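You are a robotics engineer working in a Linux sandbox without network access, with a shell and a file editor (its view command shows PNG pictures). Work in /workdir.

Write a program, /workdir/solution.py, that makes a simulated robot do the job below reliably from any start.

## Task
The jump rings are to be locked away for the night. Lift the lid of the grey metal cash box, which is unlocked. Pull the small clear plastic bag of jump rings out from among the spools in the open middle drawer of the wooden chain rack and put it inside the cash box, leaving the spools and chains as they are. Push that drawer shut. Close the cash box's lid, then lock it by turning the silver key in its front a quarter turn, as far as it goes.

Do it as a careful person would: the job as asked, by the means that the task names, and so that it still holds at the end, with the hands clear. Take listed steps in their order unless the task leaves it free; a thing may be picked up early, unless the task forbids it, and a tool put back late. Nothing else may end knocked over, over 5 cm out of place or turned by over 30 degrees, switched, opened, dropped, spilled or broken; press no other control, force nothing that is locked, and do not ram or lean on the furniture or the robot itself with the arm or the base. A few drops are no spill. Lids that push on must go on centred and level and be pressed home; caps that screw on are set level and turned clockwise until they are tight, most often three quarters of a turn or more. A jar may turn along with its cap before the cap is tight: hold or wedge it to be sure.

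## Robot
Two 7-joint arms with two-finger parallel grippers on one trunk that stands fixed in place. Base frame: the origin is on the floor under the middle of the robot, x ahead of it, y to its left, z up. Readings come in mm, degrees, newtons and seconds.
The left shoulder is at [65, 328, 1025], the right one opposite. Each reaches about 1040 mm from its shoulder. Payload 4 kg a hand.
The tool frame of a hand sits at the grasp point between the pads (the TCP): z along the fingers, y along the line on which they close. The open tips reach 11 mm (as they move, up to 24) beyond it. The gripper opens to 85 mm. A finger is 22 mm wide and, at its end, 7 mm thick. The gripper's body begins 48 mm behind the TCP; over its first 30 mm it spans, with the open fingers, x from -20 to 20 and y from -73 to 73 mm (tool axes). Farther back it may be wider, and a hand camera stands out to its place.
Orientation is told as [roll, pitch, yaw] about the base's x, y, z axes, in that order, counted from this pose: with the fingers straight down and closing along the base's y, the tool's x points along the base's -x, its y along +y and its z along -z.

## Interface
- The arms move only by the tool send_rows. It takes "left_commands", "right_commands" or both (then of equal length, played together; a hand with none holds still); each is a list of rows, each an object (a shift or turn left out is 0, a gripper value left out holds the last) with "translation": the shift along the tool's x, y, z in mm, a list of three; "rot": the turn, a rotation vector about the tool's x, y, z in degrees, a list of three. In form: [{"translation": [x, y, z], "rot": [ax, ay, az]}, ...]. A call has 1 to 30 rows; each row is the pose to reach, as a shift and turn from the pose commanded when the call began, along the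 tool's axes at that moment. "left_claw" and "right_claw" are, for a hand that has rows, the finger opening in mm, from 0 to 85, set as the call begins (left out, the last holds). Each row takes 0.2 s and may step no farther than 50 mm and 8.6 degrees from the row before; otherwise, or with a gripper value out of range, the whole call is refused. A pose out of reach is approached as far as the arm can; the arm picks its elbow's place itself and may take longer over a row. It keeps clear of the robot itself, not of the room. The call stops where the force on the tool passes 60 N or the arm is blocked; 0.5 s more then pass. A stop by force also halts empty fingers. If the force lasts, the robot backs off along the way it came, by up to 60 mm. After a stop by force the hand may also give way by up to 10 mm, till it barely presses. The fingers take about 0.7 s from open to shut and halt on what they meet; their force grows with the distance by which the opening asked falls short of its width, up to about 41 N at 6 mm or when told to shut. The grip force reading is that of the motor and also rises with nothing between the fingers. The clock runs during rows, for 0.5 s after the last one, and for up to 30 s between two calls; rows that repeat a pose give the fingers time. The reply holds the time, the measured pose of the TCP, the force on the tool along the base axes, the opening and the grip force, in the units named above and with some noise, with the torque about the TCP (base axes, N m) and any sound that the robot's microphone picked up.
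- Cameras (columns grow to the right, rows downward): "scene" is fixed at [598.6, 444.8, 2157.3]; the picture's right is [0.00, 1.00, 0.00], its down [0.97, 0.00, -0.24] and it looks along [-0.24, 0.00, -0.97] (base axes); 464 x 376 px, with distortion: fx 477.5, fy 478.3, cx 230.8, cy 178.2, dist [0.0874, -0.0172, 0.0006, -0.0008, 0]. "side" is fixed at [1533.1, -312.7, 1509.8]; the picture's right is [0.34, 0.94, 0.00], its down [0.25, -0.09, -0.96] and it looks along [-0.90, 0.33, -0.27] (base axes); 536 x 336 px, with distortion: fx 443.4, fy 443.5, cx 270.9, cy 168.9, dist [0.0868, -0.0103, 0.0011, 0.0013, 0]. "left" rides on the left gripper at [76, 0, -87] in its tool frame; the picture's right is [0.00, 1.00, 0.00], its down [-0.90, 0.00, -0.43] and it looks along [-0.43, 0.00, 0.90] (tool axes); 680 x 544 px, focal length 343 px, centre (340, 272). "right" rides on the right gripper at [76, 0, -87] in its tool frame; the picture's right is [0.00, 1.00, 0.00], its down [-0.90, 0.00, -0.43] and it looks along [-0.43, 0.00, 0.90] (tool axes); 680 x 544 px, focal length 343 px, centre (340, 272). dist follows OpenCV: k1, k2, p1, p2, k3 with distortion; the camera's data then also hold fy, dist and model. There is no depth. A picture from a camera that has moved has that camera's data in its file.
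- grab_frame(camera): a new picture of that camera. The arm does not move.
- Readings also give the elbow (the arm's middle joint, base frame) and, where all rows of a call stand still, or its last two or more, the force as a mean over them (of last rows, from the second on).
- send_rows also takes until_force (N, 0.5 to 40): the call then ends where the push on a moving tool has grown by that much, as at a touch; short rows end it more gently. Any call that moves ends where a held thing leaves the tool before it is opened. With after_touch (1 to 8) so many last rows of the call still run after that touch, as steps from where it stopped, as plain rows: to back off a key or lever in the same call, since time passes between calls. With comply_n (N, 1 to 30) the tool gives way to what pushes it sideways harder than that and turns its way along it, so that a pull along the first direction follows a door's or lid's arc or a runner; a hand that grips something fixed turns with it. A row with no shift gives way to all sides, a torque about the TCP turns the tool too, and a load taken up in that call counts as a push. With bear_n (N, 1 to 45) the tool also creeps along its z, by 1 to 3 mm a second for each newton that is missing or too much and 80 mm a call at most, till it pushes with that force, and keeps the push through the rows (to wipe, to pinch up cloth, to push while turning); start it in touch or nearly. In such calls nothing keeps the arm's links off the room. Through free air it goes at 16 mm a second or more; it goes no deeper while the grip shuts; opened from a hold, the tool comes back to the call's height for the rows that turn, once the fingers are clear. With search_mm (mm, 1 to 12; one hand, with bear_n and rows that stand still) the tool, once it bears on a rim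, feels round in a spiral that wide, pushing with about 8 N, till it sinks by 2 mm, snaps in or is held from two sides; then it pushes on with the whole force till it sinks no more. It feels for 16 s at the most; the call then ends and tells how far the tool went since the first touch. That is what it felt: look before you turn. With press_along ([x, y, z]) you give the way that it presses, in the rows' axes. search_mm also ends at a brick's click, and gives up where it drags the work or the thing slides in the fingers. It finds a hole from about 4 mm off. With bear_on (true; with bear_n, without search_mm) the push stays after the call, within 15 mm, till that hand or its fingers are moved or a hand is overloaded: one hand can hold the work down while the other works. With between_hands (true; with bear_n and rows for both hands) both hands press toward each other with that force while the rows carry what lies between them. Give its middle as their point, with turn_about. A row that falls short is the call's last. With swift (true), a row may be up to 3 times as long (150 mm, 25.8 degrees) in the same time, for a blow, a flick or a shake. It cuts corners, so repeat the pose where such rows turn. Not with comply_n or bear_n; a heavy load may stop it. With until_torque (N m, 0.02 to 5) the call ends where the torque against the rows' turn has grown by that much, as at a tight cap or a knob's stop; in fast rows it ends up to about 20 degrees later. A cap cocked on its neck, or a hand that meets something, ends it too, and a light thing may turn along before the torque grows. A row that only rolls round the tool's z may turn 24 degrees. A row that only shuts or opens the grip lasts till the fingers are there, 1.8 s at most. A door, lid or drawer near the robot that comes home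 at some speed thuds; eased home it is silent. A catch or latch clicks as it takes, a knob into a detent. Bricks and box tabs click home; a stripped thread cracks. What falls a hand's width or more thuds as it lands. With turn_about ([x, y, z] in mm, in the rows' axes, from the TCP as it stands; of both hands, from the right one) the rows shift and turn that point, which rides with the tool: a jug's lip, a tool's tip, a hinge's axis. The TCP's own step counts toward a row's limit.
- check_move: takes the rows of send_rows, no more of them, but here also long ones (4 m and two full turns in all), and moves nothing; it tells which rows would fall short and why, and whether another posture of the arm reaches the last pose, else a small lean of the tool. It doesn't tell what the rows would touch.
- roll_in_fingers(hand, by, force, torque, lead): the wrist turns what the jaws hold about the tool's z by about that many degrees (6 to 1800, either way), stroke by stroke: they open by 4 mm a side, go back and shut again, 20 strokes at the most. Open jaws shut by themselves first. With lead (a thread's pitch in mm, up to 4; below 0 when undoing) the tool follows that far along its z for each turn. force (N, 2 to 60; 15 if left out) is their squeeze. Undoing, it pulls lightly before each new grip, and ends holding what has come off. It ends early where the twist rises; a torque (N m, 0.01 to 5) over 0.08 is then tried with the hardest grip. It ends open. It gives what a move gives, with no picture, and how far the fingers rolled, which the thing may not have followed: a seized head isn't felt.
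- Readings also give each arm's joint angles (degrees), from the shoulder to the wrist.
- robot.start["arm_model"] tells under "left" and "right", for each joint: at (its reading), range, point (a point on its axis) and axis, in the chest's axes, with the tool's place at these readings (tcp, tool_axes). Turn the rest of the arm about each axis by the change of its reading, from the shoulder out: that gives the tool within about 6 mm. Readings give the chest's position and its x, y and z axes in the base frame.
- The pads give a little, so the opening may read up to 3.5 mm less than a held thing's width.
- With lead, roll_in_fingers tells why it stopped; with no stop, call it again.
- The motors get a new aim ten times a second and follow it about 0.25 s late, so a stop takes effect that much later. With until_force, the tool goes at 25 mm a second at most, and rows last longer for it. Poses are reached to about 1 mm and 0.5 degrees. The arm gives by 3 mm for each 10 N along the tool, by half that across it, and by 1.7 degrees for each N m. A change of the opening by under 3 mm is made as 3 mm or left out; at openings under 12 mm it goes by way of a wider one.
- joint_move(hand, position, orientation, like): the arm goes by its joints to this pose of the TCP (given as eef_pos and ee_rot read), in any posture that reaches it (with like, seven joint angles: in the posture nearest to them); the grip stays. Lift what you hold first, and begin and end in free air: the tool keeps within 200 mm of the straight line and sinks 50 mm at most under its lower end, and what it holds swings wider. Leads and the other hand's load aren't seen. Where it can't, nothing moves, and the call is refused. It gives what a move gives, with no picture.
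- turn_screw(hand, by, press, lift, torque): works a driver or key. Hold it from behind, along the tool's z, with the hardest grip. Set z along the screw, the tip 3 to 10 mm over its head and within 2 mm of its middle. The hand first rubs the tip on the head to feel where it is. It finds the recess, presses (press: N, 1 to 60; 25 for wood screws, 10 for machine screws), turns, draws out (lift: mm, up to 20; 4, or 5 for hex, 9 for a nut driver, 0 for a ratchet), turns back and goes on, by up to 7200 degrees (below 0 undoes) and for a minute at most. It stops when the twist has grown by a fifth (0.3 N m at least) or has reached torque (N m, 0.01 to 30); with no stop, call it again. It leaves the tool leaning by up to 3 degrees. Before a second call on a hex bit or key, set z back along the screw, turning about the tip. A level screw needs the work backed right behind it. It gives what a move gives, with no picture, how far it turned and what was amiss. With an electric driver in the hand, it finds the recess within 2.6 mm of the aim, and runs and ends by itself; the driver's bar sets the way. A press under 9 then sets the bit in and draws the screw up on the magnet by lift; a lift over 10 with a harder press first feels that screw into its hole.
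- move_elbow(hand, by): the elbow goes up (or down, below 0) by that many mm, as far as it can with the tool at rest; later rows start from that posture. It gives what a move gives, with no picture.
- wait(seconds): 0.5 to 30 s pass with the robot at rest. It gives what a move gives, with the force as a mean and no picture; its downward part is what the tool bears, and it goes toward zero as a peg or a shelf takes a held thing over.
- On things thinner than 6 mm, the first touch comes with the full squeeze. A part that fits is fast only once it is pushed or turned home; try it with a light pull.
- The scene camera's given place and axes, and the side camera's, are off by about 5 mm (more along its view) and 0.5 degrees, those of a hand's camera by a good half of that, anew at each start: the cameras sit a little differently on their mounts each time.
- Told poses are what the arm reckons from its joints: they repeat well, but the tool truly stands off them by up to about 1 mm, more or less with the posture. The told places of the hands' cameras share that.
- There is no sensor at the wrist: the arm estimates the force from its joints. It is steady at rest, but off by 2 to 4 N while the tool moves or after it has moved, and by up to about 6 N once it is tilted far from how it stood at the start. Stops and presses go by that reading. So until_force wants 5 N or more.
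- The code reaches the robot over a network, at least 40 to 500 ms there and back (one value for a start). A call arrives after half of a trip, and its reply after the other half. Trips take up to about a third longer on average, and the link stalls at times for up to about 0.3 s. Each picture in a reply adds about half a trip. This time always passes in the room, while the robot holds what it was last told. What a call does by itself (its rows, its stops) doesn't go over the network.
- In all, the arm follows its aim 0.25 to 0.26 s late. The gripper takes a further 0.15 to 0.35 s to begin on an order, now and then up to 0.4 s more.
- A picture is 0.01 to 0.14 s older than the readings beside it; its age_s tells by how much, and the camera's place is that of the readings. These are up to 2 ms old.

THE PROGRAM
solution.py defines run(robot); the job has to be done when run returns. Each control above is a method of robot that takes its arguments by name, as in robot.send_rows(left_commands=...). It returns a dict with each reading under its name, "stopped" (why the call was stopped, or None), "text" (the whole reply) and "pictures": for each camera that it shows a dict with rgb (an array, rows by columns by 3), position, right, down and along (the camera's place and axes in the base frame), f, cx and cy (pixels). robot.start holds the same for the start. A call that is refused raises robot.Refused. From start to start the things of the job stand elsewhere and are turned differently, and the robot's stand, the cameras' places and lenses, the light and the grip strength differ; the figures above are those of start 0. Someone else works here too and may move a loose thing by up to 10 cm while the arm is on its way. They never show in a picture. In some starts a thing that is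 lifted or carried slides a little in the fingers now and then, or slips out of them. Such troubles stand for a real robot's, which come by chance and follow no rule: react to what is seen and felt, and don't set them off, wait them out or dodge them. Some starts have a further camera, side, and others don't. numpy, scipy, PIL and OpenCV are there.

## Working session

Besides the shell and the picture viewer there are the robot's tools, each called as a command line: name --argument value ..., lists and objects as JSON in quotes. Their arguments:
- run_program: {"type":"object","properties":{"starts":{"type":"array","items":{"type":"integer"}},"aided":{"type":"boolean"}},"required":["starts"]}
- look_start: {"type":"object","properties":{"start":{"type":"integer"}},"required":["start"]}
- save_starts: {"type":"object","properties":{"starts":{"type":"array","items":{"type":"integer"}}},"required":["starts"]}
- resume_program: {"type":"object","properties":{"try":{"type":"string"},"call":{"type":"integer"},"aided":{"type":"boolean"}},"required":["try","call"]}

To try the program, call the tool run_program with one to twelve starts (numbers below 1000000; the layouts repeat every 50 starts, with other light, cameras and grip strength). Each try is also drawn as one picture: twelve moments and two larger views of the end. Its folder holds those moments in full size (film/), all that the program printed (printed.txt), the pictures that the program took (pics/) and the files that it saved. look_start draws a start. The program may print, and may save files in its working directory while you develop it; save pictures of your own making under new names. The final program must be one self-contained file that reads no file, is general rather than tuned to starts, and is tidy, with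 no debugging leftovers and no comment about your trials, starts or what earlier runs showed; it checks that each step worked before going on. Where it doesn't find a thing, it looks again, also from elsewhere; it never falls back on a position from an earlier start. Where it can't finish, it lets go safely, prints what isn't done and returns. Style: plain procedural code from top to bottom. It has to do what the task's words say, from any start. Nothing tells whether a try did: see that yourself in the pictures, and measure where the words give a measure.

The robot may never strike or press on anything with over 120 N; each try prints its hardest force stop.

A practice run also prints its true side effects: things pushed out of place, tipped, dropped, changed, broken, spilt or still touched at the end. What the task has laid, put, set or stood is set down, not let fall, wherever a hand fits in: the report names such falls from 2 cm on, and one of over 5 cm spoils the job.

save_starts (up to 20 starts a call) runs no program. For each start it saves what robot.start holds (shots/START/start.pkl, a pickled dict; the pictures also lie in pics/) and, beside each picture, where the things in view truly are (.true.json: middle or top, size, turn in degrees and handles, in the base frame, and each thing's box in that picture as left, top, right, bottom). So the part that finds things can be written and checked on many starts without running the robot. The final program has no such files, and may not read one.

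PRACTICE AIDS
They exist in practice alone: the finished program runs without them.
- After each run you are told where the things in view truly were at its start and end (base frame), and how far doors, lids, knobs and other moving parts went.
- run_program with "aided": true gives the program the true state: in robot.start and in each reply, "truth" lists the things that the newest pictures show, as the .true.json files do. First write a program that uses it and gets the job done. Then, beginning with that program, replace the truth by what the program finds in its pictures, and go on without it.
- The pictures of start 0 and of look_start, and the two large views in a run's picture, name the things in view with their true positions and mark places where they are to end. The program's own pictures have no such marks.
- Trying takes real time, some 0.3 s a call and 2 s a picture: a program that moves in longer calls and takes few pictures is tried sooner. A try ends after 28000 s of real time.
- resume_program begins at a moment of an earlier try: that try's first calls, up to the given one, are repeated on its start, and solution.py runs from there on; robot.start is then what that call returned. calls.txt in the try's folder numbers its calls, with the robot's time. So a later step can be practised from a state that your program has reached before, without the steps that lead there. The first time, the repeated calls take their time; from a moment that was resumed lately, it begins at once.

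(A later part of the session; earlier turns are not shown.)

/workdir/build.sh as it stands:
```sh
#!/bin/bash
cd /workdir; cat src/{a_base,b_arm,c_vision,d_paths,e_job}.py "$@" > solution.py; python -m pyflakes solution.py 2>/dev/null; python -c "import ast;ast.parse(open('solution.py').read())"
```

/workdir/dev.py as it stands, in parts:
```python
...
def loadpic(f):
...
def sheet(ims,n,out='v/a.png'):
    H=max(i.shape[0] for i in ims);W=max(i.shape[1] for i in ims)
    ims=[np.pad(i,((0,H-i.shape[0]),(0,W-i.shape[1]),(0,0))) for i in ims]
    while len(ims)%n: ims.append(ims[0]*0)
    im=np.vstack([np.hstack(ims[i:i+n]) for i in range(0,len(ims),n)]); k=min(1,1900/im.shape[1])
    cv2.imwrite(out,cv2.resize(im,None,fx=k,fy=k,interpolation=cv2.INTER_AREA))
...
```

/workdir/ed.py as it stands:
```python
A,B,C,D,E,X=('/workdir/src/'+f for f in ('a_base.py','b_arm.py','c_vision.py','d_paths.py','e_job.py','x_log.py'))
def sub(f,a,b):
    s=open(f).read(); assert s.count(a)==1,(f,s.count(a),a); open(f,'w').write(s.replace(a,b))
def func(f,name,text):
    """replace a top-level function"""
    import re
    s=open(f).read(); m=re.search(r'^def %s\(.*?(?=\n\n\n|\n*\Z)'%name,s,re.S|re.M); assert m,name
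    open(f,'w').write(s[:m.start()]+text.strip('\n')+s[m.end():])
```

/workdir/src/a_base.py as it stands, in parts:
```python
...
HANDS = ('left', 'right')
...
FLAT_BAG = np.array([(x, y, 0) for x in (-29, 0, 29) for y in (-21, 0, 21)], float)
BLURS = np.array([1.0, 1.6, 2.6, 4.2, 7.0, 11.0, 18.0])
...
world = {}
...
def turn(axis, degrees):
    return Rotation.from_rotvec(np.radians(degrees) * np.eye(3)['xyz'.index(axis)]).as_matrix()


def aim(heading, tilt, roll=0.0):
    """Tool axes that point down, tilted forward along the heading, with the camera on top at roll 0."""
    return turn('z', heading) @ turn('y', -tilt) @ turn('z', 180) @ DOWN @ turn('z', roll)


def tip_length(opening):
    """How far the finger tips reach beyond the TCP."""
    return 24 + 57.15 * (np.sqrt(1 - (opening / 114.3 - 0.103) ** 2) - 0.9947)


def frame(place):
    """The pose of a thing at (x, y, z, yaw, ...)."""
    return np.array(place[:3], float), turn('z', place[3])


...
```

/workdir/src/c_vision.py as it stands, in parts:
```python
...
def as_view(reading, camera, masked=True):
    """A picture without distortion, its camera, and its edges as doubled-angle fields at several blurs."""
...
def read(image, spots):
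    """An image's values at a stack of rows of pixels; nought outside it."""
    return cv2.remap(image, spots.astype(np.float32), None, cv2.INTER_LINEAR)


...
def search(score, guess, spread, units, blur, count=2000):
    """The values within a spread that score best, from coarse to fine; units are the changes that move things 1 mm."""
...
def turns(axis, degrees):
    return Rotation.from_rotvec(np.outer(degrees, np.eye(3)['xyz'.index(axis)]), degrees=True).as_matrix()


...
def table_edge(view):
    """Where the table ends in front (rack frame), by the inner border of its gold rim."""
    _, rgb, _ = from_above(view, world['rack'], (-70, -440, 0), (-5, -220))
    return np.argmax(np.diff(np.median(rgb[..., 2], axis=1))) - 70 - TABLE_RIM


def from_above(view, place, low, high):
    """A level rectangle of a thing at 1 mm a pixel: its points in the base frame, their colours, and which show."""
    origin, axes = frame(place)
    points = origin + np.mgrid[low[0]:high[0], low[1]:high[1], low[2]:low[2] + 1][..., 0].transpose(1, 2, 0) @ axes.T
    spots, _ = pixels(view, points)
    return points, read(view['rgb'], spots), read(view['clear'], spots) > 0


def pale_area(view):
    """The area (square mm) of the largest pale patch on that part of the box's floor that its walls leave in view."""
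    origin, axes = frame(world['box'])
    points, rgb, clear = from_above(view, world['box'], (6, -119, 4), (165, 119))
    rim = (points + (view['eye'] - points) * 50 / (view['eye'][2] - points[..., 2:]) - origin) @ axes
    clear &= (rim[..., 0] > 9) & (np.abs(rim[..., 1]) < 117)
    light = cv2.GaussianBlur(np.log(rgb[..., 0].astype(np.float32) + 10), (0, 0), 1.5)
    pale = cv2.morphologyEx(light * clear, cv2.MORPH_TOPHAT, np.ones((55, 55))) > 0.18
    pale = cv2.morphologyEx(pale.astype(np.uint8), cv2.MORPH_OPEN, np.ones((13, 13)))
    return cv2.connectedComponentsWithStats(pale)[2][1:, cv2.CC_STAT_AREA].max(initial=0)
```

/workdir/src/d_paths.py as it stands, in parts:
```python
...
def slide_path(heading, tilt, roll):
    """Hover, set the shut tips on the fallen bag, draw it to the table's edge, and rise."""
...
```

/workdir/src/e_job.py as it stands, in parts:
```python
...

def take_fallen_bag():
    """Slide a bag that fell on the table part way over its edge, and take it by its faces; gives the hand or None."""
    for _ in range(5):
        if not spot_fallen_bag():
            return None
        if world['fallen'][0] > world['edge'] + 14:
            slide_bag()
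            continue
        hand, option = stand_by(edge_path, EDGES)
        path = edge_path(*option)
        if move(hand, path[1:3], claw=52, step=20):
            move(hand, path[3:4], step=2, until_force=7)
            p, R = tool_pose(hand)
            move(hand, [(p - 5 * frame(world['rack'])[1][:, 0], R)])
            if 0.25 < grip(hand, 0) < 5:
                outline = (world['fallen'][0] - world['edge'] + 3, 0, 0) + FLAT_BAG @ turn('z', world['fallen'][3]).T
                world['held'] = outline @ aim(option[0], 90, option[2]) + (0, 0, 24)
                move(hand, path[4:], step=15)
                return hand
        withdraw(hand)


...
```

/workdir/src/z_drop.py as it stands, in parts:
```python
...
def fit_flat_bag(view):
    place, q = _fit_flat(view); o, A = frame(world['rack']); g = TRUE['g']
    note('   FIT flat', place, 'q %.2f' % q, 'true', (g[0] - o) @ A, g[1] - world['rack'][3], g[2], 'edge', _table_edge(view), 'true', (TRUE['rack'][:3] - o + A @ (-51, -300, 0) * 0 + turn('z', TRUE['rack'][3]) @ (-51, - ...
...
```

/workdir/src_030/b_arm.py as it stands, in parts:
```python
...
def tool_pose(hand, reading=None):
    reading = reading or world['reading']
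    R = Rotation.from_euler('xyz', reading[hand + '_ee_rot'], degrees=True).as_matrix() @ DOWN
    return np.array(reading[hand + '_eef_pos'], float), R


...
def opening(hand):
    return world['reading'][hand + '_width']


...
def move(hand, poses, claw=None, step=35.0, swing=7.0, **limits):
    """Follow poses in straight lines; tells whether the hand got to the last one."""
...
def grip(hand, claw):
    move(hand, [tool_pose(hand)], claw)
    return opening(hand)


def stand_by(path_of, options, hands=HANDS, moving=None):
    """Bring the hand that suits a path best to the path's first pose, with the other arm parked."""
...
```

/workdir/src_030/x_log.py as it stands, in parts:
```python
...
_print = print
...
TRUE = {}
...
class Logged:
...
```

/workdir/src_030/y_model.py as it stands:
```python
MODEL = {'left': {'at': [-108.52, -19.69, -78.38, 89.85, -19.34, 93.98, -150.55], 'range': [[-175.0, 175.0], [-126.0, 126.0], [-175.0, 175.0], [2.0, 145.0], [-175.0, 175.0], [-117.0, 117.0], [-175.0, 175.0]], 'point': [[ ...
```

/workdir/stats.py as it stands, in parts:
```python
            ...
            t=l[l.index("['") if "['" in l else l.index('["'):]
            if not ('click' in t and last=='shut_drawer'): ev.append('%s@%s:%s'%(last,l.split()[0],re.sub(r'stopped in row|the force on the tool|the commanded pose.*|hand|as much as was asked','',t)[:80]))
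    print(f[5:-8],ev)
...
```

```bash
cd /workdir; sed -n '/take_bag\/refine_bag/,$p' runs/031_start242/log.txt | sed 's/ q \[[^]]*\]//; s/stow_bag\///; s/stowbag-//; s/take_fallen_bag/tfb/;s/the commanded pose.*//' | grep -v "inspect_box box\|LOOK\|^ *[0-9]* j" | head -32 | cut -c1-170; cat > tflat.py <<'EOF'
from dev import *
ims=[]
for f in sys.argv[1:]:
    rd,cam,w=loadpic(f); world.update(w)
    v=as_view(rd,cam); pts,rgb,clear=from_above(v,w['rack'],(-80,-500,0),(240,-180))
    im=np.ascontiguousarray(cv2.resize(rgb[::-1,::-1,::-1],None,fx=1.4,fy=1.4,interpolation=cv2.INTER_CUBIC))
    pl,q=fit_flat_bag(v); c=pl[:3]+FLAT_BAG[[0,2,8,6]]@turn('z',pl[3]).T
    for x,y,_ in c: cv2.circle(im,(int((-180-y)*1.4),int((240-x)*1.4)),2,(0,0,255),-1)
    cv2.putText(im,'%.2f %d'%(q,table_edge(v)),(5,20),0,.6,(0,0,255),2); ims.append(im)
sheet(ims,3)
EOF
python tflat.py runs/031_start237/{18,19,20}_*.png runs/031_start249/{18,19}_*.png $(ls runs/031_start242/*spotfallen*.png | head -1)
```

```text
   FIT take_bag/refine_bag bag [ 660.4  302.2 1142.6   31.5] q 0.96 err [ 1.4  1.7 -0.4  0.5]
 39 s l t113 [ 649.4  295.8 1153.9] F [-0.6  0.   0.4] w 22.4 
 40 s l t114 [ 649.3  295.6 1154.2] F [-0.6 -0.2  0.6] w 1.2 
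 41 s l t116 [ 649.4  295.5 1209.4] F [-0.3 -2.5 -0.1] w 0.0 ['stopped in row 10 (left hand): the held thing left the tool; 
 42 s l t118 [ 649.5  295.4 1209.1] F [-0.5 -2.3  0.3] w 22.0 
 43 s l t118 [ 628.2  282.9 1244.1] F [ 0.4 -0.8 -0.8] w 22.0 
PLAN take_bag/approach_bag/stand_by left (0, 32) [ 17.  11.  -0.  64.   9.  74. -17.]
 45 s l t122 [ 595.1  215.6 1251.6] F [-0.2 -1.1 -2.1] w 85.2 
 47 s l t123 [ 594.9  259.9 1253.2] F [ 0.3 -0.7  0.8] w 85.2 
 49 s l t125 [ 595.3  305.  1250.6] F [-1.2 -1.3 -1.3] w 85.2 
   FIT take_bag/approach_bag bag [ 666.2  303.4 1142.6   29.7] q 0.59 err [-1.4  1.3 -0.4 -0.3]
PLAN take_bag/approach_bag/stand_by left (40, -5, 13, 0) [ 18.  16.  -2.  64.  31.  74. -52.]
   FIT take_bag/approach_bag/refine_bag bag [ 664.2  303.1 1142.6   29.6] q 0.58 err [-3.2  2.  -0.4 -0.4]
PLAN take_bag/approach_bag/stand_by left (0, 32) [ 4.  9. -0. 67.  2. 72. -4.]
 56 s l t135 [ 595.8  304.6 1252. ] F [-0.9 -0.2 -1.3] w 85.2 
 58 s l t136 [ 595.1  349.6 1252.7] F [-0.8 -1.6 -0.6] w 85.2 
 60 s l t137 [ 595.4  395.3 1251.2] F [-0.3 -1.2  0.2] w 85.2 
   FIT take_bag/approach_bag bag [ 666.2  304.3 1142.6   28. ] q 0.47 err [-0.8  2.  -0.4 -2. ]
PLAN take_bag/approach_bag/stand_by left (40, -5, 13, 0) [ 20.  15.   2.  65.  29.  72. -49.]
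   FIT take_bag/approach_bag/refine_bag bag [ 664.7  303.3 1142.6   29.8] q 0.69 err [-2.7  1.9 -0.4 -0.2]
 65 s l t145 [ 633.4  286.8 1245.4] F [ 0.8 -0.8  0.6] w 22.4 
 66 s l t148 [ 650.4  295.2 1181.7] F [-1.3 -1.5  0.4] w 22.4 
   FIT take_bag/refine_bag bag [ 667.3  305.  1142.6   29. ] q 0.97 err [ 0.4  2.1 -0.4 -1. ]
 68 s l t150 [ 656.5  298.9 1155. ] F [ 0.1 -2.6  0.8] w 22.4 
 69 s l t152 [ 656.5  298.9 1155.1] F [-0.1 -2.7  0.9] w 0.8 
 70 s l t154 [ 657.   299.2 1210.2] F [ 0.1 -0.2  0. ] w 0.8 
 71 s l t156 [ 635.1  287.4 1280.3] F [-1.  -1.3 -0.3] w 0.8 
 72 s l t159 [ 621.2   39.9 1280.8] F [-1.1  0.2  0.4] w 0.8 ['left hand out of reach, approached as far as the arm can: row 11 (row 11: joint 4 at its end (1 is at the s
 73 s l t160 [ 621.1   39.6 1280.3] F [-1.1  0.2  0.8] w 14.0 ['heard: thud']
 74 s l t161 [ 620.6   40.7 1282.3] F [-0.4 -0.4  0.3] w 14.0 ['left hand out of reach, approached as far as the arm can: row 1 (row 1: joint 4 at its end (1 is at the sh
PLAN inspect_box/stand_by left (-25, 45) [ 59.  42.   2.  35.  25.  66. -37.]
   FIT pale 0
```

View /workdir/v/a.png

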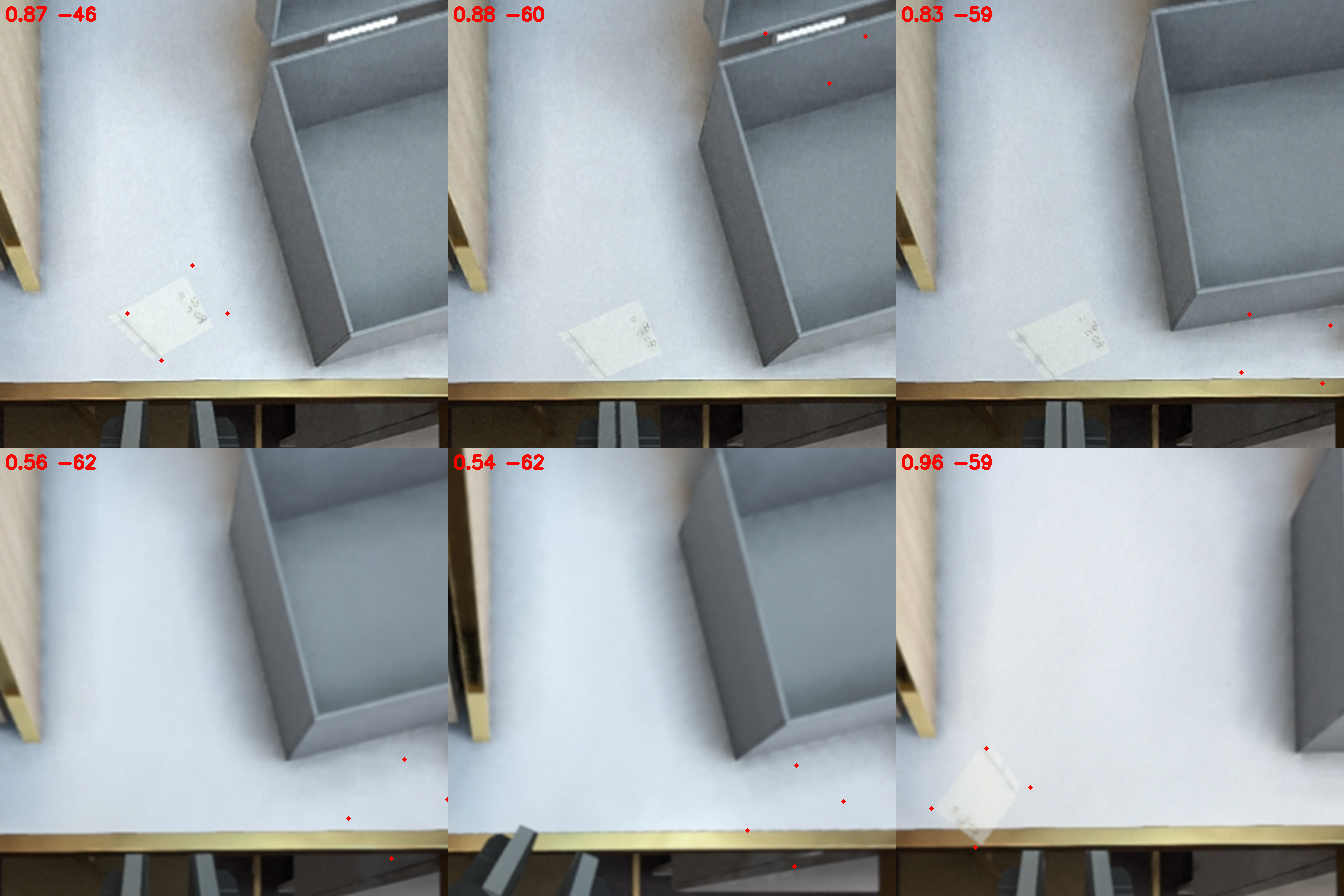

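```bash
cd /workdir; cat > src/z_test.py <<'EOF'

def run(robot):
    robot = Logged(robot)
    world.update(robot=robot, reading=robot.start, model=MODEL, busy='left', mount={h: np.zeros(3) for h in HANDS})
    hand = 'left'
    world['rack'] = np.array([571., 359., 940., 0., 125.]); world['box'] = np.array([579., -167., 940., 16.1, 105., 90.])
    def bag():
        robot.grab_frame(camera=hand); g = TRUE['g']; return np.array(g[0]) - world['rack'][:3], g[1], g[2], g[3]
    world['edge'] = -51.
    for off, force, dist in [(0, 6, 50), (12, 6, 40), (18, 4, 40), (0, 12, 40)]:
        c = bag()[0]
        if c[0] < -34: break
        world['fallen'] = np.array([c[0] + off, c[1], 0, 0.]); path = slide_path(0, 10, 90)
        if off == 0 and force == 6: stand_by(slide_path, [(0, (0, 10, 90))], ('left',))
        move(hand, path[1:2], claw=0); f0 = np.array(world['reading']['left_contact_force']); move(hand, path[2:3], step=1.5, until_force=6)
        for k in range(4):
            p, R = tool_pose(hand); d = min(dist / 4, bag()[0][0] + 41)
            move(hand, [(p, R)] * 3 + [(p - (d, 0, 0), R)], step=3, bear_n=force, press_along=(-R[2]).tolist())
            _print('RESULT', off, force, tool_pose(hand)[0] - world['rack'][:3], np.array(world['reading']['left_contact_force']) - f0, *bag())
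        p, R = tool_pose(hand); move(hand, [(p + (0, 0, 40), R)]); _print('   free', *bag())
EOF
./build.sh src/x_log.py src/y_model.py src/z_test.py
```

```text
(no output)
```

resume_program --try "031_start237" --call 51 --aided true

```text
start 237: the program ran to its end; ended at 232 s after 70 calls; force stops 0; side effects: small bag of jump rings was let fall 3 cm into its place; picture: runs/032_start237/film.png
truly, at the start (base frame, mm): cash box lid middle [658.0, -146.0, 1016.0], turned to -0.0 degrees (shut 0.0, open 105.0); small bag of jump rings middle [610.0, 400.0, 1111.0], turned 31.0 degrees; middle chain drawer middle [571.0, 359.0, 1106.0], slid to 125.0 (shut 0.0, open 125.0); cash box key middle [570.0, -165.0, 969.0], turned to 90.0 degrees (shut 0.0, open 90.0); gold rolo chain middle [529.0, 393.0, 1124.0]; blue enamel chain middle [529.0, 275.0, 1124.0]; green bead chain middle [529.0, 255.0, 1123.0]; gold wheat chain middle [530.0, 415.0, 1127.0]; right looped gold chain middle [532.0, 294.0, 1064.0]; left looped gold chain middle [532.0, 418.0, 1062.0]; fine gold chain middle [529.0, 494.0, 1124.0]; green enamel chain spool middle [596.0, 371.0, 1102.0], turned -90.0 degrees; red enamel chain spool middle [596.0, 302.0, 1109.0], turned -90.0 degrees; gold rolo chain spool middle [595.0, 407.0, 1102.0], turned -90.0 degrees; garnet bead chain spool middle [595.0, 229.0, 1102.0], turned -90.0 degrees; gold cable chain spool middle [596.0, 441.0, 1102.0], turned -90.0 degrees
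truly, at the end (base frame, mm): cash box lid middle [785.0, -109.0, 1075.0], turned to 105.0 degrees (shut 0.0, open 105.0); small bag of jump rings middle [563.0, 62.0, 940.0], turned 26.0 degrees; cash box top [665.0, -142.0, 943.0], turned -74.0 degrees; middle chain drawer middle [571.0, 359.0, 1106.0], slid to 125.0 (shut 0.0, open 125.0); cash box key middle [570.0, -166.0, 969.0], turned to 90.0 degrees (shut 0.0, open 90.0); garnet bead chain spool middle [595.0, 229.0, 1102.0], turned -90.0 degrees; pink bead chain spool middle [630.0, 247.0, 1102.0], turned -90.0 degrees; cash box middle [658.0, -144.0, 966.0], turned -74.0 degrees; tagged empty spool middle [628.0, 282.0, 1102.0], turned -90.0 degrees; rose gold cable chain spool middle [699.0, 263.0, 976.0], turned -90.0 degrees; red enamel chain spool middle [596.0, 302.0, 1109.0], turned -90.0 degrees; silver disc chain spool middle [667.0, 305.0, 976.0], turned -90.0 degrees; looped rose gold chain middle [699.0, 216.0, 1172.0]; empty spool middle [628.0, 316.0, 1102.0], turned -90.0 degrees; gold paperclip chain spool middle [629.0, 354.0, 1102.0], turned -90.0 degrees; bottom chain drawer middle [667.0, 359.0, 982.0], slid to 0.0 (shut 0.0, open 125.0)
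truly, parts that move: cash box lid turns from 0 (shut) to 105 (open) degrees: -0 at the start, -0 to 105 on the way, 105 at the end; middle chain drawer slides from 0 (shut) to 125 (open) mm: 125 at the start, 125 to 125 on the way, 125 at the end; cash box key turns from 0 (shut) to 90 (open) degrees: 90 at the start, 90 to 90 on the way, 90 at the end; top chain drawer slides from 0 (shut) to 125 (open) mm: 0 at the start, 0 to 0 on the way, 0 at the end; bottom chain drawer slides from 0 (shut) to 125 (open) mm: 0 at the start, 0 to 0 on the way, 0 at the end
RESULT 0 6 [  -1.2 -294.8   24.8] [0.6 0.6 4.6] [  -4. -295.    0.] 29.0 90 [940.0, 941.0]
RESULT 0 6 [ -13.3 -294.5   24.9] [2.2 0.3 3.5] [  -8. -295.    0.] 29.0 90 [940.0, 941.0]
RESULT 0 6 [ -25.8 -294.6   24.8] [ 2.3 -0.2  3.4] [  -8. -295.    0.] 29.0 90 [940.0, 941.0]
RESULT 0 6 [ -38.2 -294.6   24.4] [2.4 0.9 4.3] [  -8. -295.    3.] 29.0 91 [940.0, 946.0]
   free [  -8. -295.    0.] 29.0 90 [940.0, 941.0]
RESULT 12 6 [  -1.4 -295.2   24.9] [ 3.8 -0.7  2.5] [  -8. -295.    0.] 29.0 90 [940.0, 941.0]
RESULT 12 6 [ -10.6 -294.9   24.7] [ 5.4 -0.9  4.2] [  -8. -295.    0.] 29.0 90 [940.0, 941.0]
RESULT 12 6 [ -20.8 -294.9   24.9] [ 5.2 -1.3  3.4] [  -8. -295.    0.] 28.0 90 [940.0, 941.0]
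RESULT 12 6 [ -30.8 -295.1   24.7] [4.9 0.6 4.1] [  -8. -295.    0.] 28.0 90 [940.0, 941.0]
   free [  -8. -295.    0.] 28.0 90 [940.0, 941.0]
RESULT 18 4 [   2.6 -295.7   25.1] [1.1 1.  2.2] [  -8. -296.    0.] 28.0 90 [940.0, 941.0]
RESULT 18 4 [  -6.8 -295.6   25. ] [1.7 0.4 1.5] [  -8. -296.    0.] 28.0 90 [940.0, 941.0]
RESULT 18 4 [ -17.2 -295.1   25. ] [3.1 1.5 1.6] [  -8. -296.    0.] 27.0 90 [940.0, 941.0]
RESULT 18 4 [ -25.9 -295.4   25.1] [2.  1.  2.6] [  -8. -297.    0.] 27.0 90 [940.0, 941.0]
   free [  -8. -297.    0.] 27.0 90 [940.0, 941.0]
RESULT 0 12 [ -10.5 -297.6   24.4] [ 5.4 -0.8  8.9] [  -8. -297.    0.] 27.0 90 [940.0, 941.0]
RESULT 0 12 [ -20.1 -297.1   24.5] [ 5.9 -0.6  9.3] [  -8. -297.    0.] 27.0 90 [940.0, 941.0]
RESULT 0 12 [ -29.9 -296.6   24.1] [ 5.9 -0.2 10.3] [  -8. -297.    0.] 26.0 90 [940.0, 941.0]
RESULT 0 12 [ -39.7 -297.1   24.4] [ 6.5  0.1 10.4] [  -8. -297.    0.] 26.0 90 [940.0, 941.0]
   free [  -8. -297.    0.] 26.0 90 [940.0, 941.0]
```

```bash
cd /workdir; cat > src/z_test.py <<'EOF'

def run(robot):
    robot = Logged(robot)
    world.update(robot=robot, reading=robot.start, model=MODEL, busy='left', mount={h: np.zeros(3) for h in HANDS})
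    hand = 'left'
    world['rack'] = np.array([571., 359., 940., 0., 125.]); world['box'] = np.array([579., -167., 940., 16.1, 105., 90.])
    def bag():
        robot.grab_frame(camera=hand); g = TRUE['g']; return np.array(g[0]) - world['rack'][:3], g[1], g[2], g[3]
    first = True
    for force, claw in [(4, 39), (8, 39), (3, 37)]:
        c, yaw, *_ = bag(); R = aim(yaw + 90, 0, 180); t = np.r_[c[:2], tip_length(54)] + world['rack'][:3]
        if first: stand_by(lambda: [(t + (0, 0, 100), R), (t, R)], [(0, ())], ('left',))
        first = False
        move(hand, [(t + (0, 0, 10), R)], claw=54); move(hand, [(t - (0, 0, 6), R)], step=1.5, until_force=6)
        for w in (46, claw):
            move(hand, [tool_pose(hand)] * 8, claw=w, bear_n=force); _print('RESULT', force, w, opening(hand), world['reading']['left_grasp_force'], *bag())
        p, R = tool_pose(hand); move(hand, [(p + (0, 0, 12), R)], step=3); _print('   lifted', opening(hand), *bag())
        move(hand, [(p + (0, 0, 1), R)], step=3); grip(hand, 54); move(hand, [(p + (0, 0, 30), R)])
EOF
./build.sh src/x_log.py src/y_model.py src/z_test.py
```

```text
(no output)
```

resume_program --try "031_start237" --call 51 --aided true

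```text
start 237: the program ran to its end; ended at 212 s after 40 calls; force stops 0; side effects: none; picture: runs/033_start237/film.png
truly, at the start (base frame, mm): cash box lid middle [658.0, -146.0, 1016.0], turned to -0.0 degrees (shut 0.0, open 105.0); small bag of jump rings middle [610.0, 400.0, 1111.0], turned 31.0 degrees; middle chain drawer middle [571.0, 359.0, 1106.0], slid to 125.0 (shut 0.0, open 125.0); cash box key middle [570.0, -165.0, 969.0], turned to 90.0 degrees (shut 0.0, open 90.0); gold rolo chain middle [529.0, 393.0, 1124.0]; blue enamel chain middle [529.0, 275.0, 1124.0]; green bead chain middle [529.0, 255.0, 1123.0]; gold wheat chain middle [530.0, 415.0, 1127.0]; right looped gold chain middle [532.0, 294.0, 1064.0]; left looped gold chain middle [532.0, 418.0, 1062.0]; fine gold chain middle [529.0, 494.0, 1124.0]; green enamel chain spool middle [596.0, 371.0, 1102.0], turned -90.0 degrees; red enamel chain spool middle [596.0, 302.0, 1109.0], turned -90.0 degrees; gold rolo chain spool middle [595.0, 407.0, 1102.0], turned -90.0 degrees; garnet bead chain spool middle [595.0, 229.0, 1102.0], turned -90.0 degrees; gold cable chain spool middle [596.0, 441.0, 1102.0], turned -90.0 degrees
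truly, at the end (base frame, mm): cash box lid middle [785.0, -109.0, 1075.0], turned to 105.0 degrees (shut 0.0, open 105.0); small bag of jump rings middle [576.0, 62.0, 940.0], turned 29.0 degrees; cash box top [665.0, -142.0, 943.0], turned -74.0 degrees; middle chain drawer middle [571.0, 359.0, 1106.0], slid to 125.0 (shut 0.0, open 125.0); cash box key middle [570.0, -166.0, 969.0], turned to 90.0 degrees (shut 0.0, open 90.0); garnet bead chain middle [529.0, 196.0, 1124.0]; garnet bead chain spool middle [595.0, 229.0, 1102.0], turned -90.0 degrees; pink bead chain spool middle [630.0, 247.0, 1102.0], turned -90.0 degrees; cash box middle [658.0, -144.0, 966.0], turned -74.0 degrees; rose gold cable chain spool middle [699.0, 263.0, 976.0], turned -90.0 degrees; tagged empty spool middle [628.0, 282.0, 1102.0], turned -90.0 degrees; silver disc chain spool middle [667.0, 305.0, 976.0], turned -90.0 degrees; red enamel chain spool middle [596.0, 302.0, 1109.0], turned -90.0 degrees; empty spool middle [628.0, 316.0, 1102.0], turned -90.0 degrees; silver oval chain spool middle [699.0, 346.0, 976.0], turned -90.0 degrees; bottom chain drawer middle [667.0, 359.0, 982.0], slid to 0.0 (shut 0.0, open 125.0)
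truly, parts that move: cash box lid turns from 0 (shut) to 105 (open) degrees: -0 at the start, -0 to 105 on the way, 105 at the end; middle chain drawer slides from 0 (shut) to 125 (open) mm: 125 at the start, 125 to 125 on the way, 125 at the end; cash box key turns from 0 (shut) to 90 (open) degrees: 90 at the start, 90 to 90 on the way, 90 at the end; bottom chain drawer slides from 0 (shut) to 125 (open) mm: 0 at the start, 0 to 0 on the way, 0 at the end
RESULT 4 46 45.9 0.1 [   7. -295.    0.] 29.0 90 [940.0, 941.0]
RESULT 4 39 40.7 3.7 [   7. -295.    0.] 29.0 90 [940.0, 941.0]
   lifted 40.7 [   6. -294.   11.] 29.0 90 [950.0, 951.0]
RESULT 8 46 46.6 0.8 [   8. -295.    0.] 29.0 90 [940.0, 941.0]
RESULT 8 39 39.2 0.8 [   3. -298.    0.] 29.0 90 [940.0, 941.0]
   lifted 38.9 [   2. -298.    0.] 29.0 90 [940.0, 941.0]
RESULT 3 46 46.2 0.2 [   2. -298.    0.] 29.0 90 [940.0, 941.0]
RESULT 3 37 37.4 0.9 [   5. -297.    0.] 29.0 90 [940.0, 941.0]
   lifted 37.4 [   5. -297.    0.] 29.0 90 [940.0, 941.0]
```

```bash
cd /workdir; cat > src/z_test.py <<'EOF'

def run(robot):
    robot = Logged(robot)
    world.update(robot=robot, reading=robot.start, model=MODEL, busy='left', mount={h: np.zeros(3) for h in HANDS})
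    hand = 'left'
    world['rack'] = np.array([571., 359., 940., 0., 125.]); world['box'] = np.array([579., -167., 940., 16.1, 105., 90.])
    def bag():
        robot.grab_frame(camera=hand); g = TRUE['g']; return np.array(g[0]) - world['rack'][:3], g[1]
    first = True; rng = np.random.default_rng(0); out = {}
    for force, claw, tilt in [(f, c, t) for _ in range(2) for t in (0, -20) for f in (2, 5) for c in (39, 40.5)]:
        c, yaw = bag(); R = aim(yaw + 90 + rng.uniform(-2, 2), tilt, 180)
        t = np.r_[c[:2] + rng.uniform(-2, 2, 2), 0] + world['rack'][:3] - R @ (11 * np.sign(tilt), 0, tip_length(54))
        if first: stand_by(lambda: [(t + (0, 0, 100), R), (t, R)], [(0, ())], ('left',))
        first = False
        move(hand, [(t + (0, 0, 10), R)], claw=54); move(hand, [(t - (0, 0, 6), R)], step=1.5, until_force=6)
        for w in (45, claw):
            move(hand, [tool_pose(hand)] * 8, claw=w, bear_n=force, press_along=(-R[2]).tolist())
        w, g = opening(hand), world['reading']['left_grasp_force']
        p, R = tool_pose(hand); move(hand, [(p + (0, 0, 12), R)], step=3); b = bag()[0]
        out.setdefault((tilt, force, claw), []).append('%s w%.1f g%.1f z%.1f d%s' % ('OK' if b[2] > 5 else '--', w, g, p[2] - t[2], (b - c)[:2]))
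        move(hand, [(p + (0, 0, 1), R)], step=3); grip(hand, 54); move(hand, [(p + (0, 0, 30), R)])
    for k, v in out.items(): _print(k, *v)
EOF
./build.sh src/x_log.py src/y_model.py src/z_test.py
```

```text
(no output)
```

resume_program --try "031_start237" --call 51 --aided true

```text
start 237: the program ran to its end; ended at 421 s after 167 calls; force stops 0; side effects: none; picture: runs/034_start237/film.png
truly, at the start (base frame, mm): cash box lid middle [658.0, -146.0, 1016.0], turned to -0.0 degrees (shut 0.0, open 105.0); small bag of jump rings middle [610.0, 400.0, 1111.0], turned 31.0 degrees; middle chain drawer middle [571.0, 359.0, 1106.0], slid to 125.0 (shut 0.0, open 125.0); cash box key middle [570.0, -165.0, 969.0], turned to 90.0 degrees (shut 0.0, open 90.0); gold rolo chain middle [529.0, 393.0, 1124.0]; blue enamel chain middle [529.0, 275.0, 1124.0]; green bead chain middle [529.0, 255.0, 1123.0]; gold wheat chain middle [530.0, 415.0, 1127.0]; right looped gold chain middle [532.0, 294.0, 1064.0]; left looped gold chain middle [532.0, 418.0, 1062.0]; fine gold chain middle [529.0, 494.0, 1124.0]; green enamel chain spool middle [596.0, 371.0, 1102.0], turned -90.0 degrees; red enamel chain spool middle [596.0, 302.0, 1109.0], turned -90.0 degrees; gold rolo chain spool middle [595.0, 407.0, 1102.0], turned -90.0 degrees; garnet bead chain spool middle [595.0, 229.0, 1102.0], turned -90.0 degrees; gold cable chain spool middle [596.0, 441.0, 1102.0], turned -90.0 degrees
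truly, at the end (base frame, mm): cash box lid middle [785.0, -109.0, 1075.0], turned to 105.0 degrees (shut 0.0, open 105.0); small bag of jump rings middle [585.0, 63.0, 940.0], turned 32.0 degrees; cash box top [665.0, -142.0, 943.0], turned -74.0 degrees; middle chain drawer middle [571.0, 359.0, 1106.0], slid to 124.8 (shut 0.0, open 125.0); cash box key middle [570.0, -166.0, 969.0], turned to 90.0 degrees (shut 0.0, open 90.0); garnet bead chain middle [529.0, 196.0, 1124.0]; garnet bead chain spool middle [595.0, 229.0, 1102.0], turned -90.0 degrees; pink bead chain spool middle [630.0, 247.0, 1102.0], turned -90.0 degrees; cash box middle [658.0, -144.0, 966.0], turned -74.0 degrees; rose gold cable chain spool middle [699.0, 263.0, 976.0], turned -90.0 degrees; tagged empty spool middle [628.0, 282.0, 1102.0], turned -90.0 degrees; silver disc chain spool middle [667.0, 305.0, 976.0], turned -90.0 degrees; looped rose gold chain middle [699.0, 216.0, 1172.0]; red enamel chain spool middle [596.0, 302.0, 1109.0], turned -90.0 degrees; empty spool middle [628.0, 316.0, 1102.0], turned -90.0 degrees; large gold paperclip chain middle [690.0, 199.0, 1248.0]
truly, parts that move: cash box lid turns from 0 (shut) to 105 (open) degrees: -0 at the start, -0 to 105 on the way, 105 at the end; middle chain drawer slides from 0 (shut) to 125 (open) mm: 125 at the start, 124.4 to 125 on the way, 124.8 at the end; cash box key turns from 0 (shut) to 90 (open) degrees: 90 at the start, 90 to 90 on the way, 90 at the end
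(0, 2, 39) -- w39.2 g0.2 z3.4 d[-9. -5.] OK w40.7 g4.0 z2.3 d[1. 0.]
(0, 2, 40.5) OK w41.1 g1.9 z2.2 d[2. 1.] OK w40.7 g2.2 z2.4 d[1. 1.]
(0, 5, 39) -- w39.6 g0.1 z3.0 d[9. 4.] -- w39.6 g0.6 z3.0 d[-7. -6.]
(0, 5, 40.5) -- w40.7 g0.6 z2.9 d[12.  6.] OK w41.1 g2.2 z2.2 d[0. 1.]
(-20, 2, 39) -- w39.6 g0.0 z3.5 d[-1.  0.] -- w39.2 g0.1 z4.0 d[ 0. -1.]
(-20, 2, 40.5) -- w40.7 g0.0 z3.3 d[0. 0.] OK w40.7 g1.2 z1.9 d[0. 1.]
(-20, 5, 39) OK w40.7 g4.1 z1.8 d[-1. -1.] OK w40.3 g5.4 z2.0 d[-1.  0.]
(-20, 5, 40.5) OK w41.1 g0.7 z2.0 d[0. 1.] OK w40.7 g3.7 z2.1 d[-1. -1.]
```

```bash
cd /workdir; cp src_030/{a_base,c_vision,d_paths,e_job}.py src/; cat > _e.py <<'EOF'
from ed import *
sub(C,'''def pale_area(view):''','''def fit_fallen_bag(view):
    """The middle and yaw of the bag lying between rack and box, and how clearly its faint rim shows (0 to 1)."""
    points, rgb, clear = from_above(view, world['rack'], (-50, -500, 0), (260, -200))
    light = cv2.GaussianBlur(np.log(rgb[..., 0].astype(np.float32) + 10), (0, 0), 1.0)
    table = cv2.erode(np.uint8(clear & (light > np.percentile(light, 80) - 0.3)), np.ones((9, 9)))[..., None]
    slope = np.dstack(np.gradient(light)) * table
    slope = np.clip((slope - cv2.GaussianBlur(slope, (0, 0), 5)) * table / 0.01, -1, 1)
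    fields = [cv2.GaussianBlur(slope, (0, 0), blur) * blur for blur in BLURS]
    rim = np.linspace([(-27, -21), (-27, 21), (-29, -19)], [(19, -21), (19, 21), (-29, 19)], 14).reshape(-1, 2)
    inward = np.tile([(0, 1), (0, -1), (1, 0)], (14, 1))

    def score(values, blur):
        turned = turns('z', -values[:, 2])[:, :2, :2]
        seen = read(fields[np.abs(np.log(BLURS / blur)).argmin()], (values[:, None, :2] + rim @ turned)[..., ::-1])
        sides = np.minimum((seen * (inward @ turned)).sum(2), 1).reshape(-1, 14, 3).mean(1)
        return (sides.mean(1) + np.median(sides, 1) + sides.min(1)) / 3
    values = search(score, np.array([155.0, 150, 0]), np.array([145, 135, 180]), (1, 1, 2), 3, 200000)
    place = np.r_[points[round(values[0]), round(values[1])], world['rack'][3] + values[2]]
    return place, score(values[None], 1)[0]


def pale_area(view):''')
EOF
python _e.py; cat > tflat.py <<'EOF'
from dev import *
ims=[]; show=sys.argv[1]=='v'; neg=[]
for f in sys.argv[2:]:
    rd,cam,w=loadpic(f); world.update(w)
    v=as_view(rd,cam); t=time.process_time(); pl,q=fit_fallen_bag(v); g=w['true']['g']
    if abs(g[0][2]-940)<2.5: print(f[5:22],'q %.2f'%q,(pl[:3]-g[0])@turn('z',pl[3]),'%.1f'%((pl[3]-g[1]+180)%180-90),'%.1fs'%(time.process_time()-t))
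    else: neg.append(round(float(q),2))
    if show:
        pts,rgb,clear=from_above(v,w['rack'],(-80,-500,0),(240,-180)); o,A=frame(w['rack'])
        im=np.ascontiguousarray(cv2.resize(rgb[::-1,::-1,::-1],None,fx=1.1,fy=1.1,interpolation=cv2.INTER_CUBIC))
        c=(pl[:3]+np.array([(-29,-21,0),(-29,21,0),(21,21,0),(21,-21,0)])@turn('z',pl[3]).T-o)@A
        for x,y,_ in c: cv2.circle(im,(int((-180-y)*1.1),int((240-x)*1.1)),2,(0,0,255),-1)
        cv2.putText(im,'%.2f'%q,(5,20),0,.6,(0,0,255),2); ims.append(im)
print('neg',sorted(neg))
if show: sheet(ims,4)
EOF
python tflat.py n runs/02[67]_start237/02_left*.png runs/031_start237/{17,18,19,20}_*.png runs/031_start249/{18,19}_*.png $(ls runs/031_start242/*spotfallen*.png) runs/02[24]_*/*stowbag-inspectbox.png
```

```text
026_start237/02_l q 0.70 [14.  -0.5 -1. ] 0.2 0.6s
027_start237/02_l q 0.71 [-1.8 -1.4  0. ] 0.2 0.6s
031_start237/17_l q 0.77 [-1.2 -0.4  0.2] 0.4 0.6s
031_start237/18_l q 0.76 [-2.1  0.1  0.2] 0.8 0.5s
031_start237/19_l q 0.62 [-1.7  0.9  0.2] 0.2 0.6s
031_start237/20_l q 0.67 [-1.7  0.9  0.2] 0.6 0.6s
031_start242/27_l q 0.43 [-2.1  0.9 -1.4] 0.3 0.6s
neg [0.14, 0.14, 0.14, 0.15, 0.16, 0.17, 0.17, 0.19, 0.2, 0.21, 0.23, 0.24, 0.27, 0.28, 0.28, 0.29, 0.3, 0.33, 0.35, 0.35, 0.36, 0.4, 0.41]
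```

```bash
cd /workdir; python tflat.py v $(ls runs/02[24]_*/*stowbag-inspectbox.png | head -16) | tail -1
```

```text
neg [0.14, 0.14, 0.14, 0.16, 0.19, 0.21, 0.23, 0.24, 0.27, 0.28, 0.28, 0.29, 0.35, 0.36, 0.4, 0.41]
```

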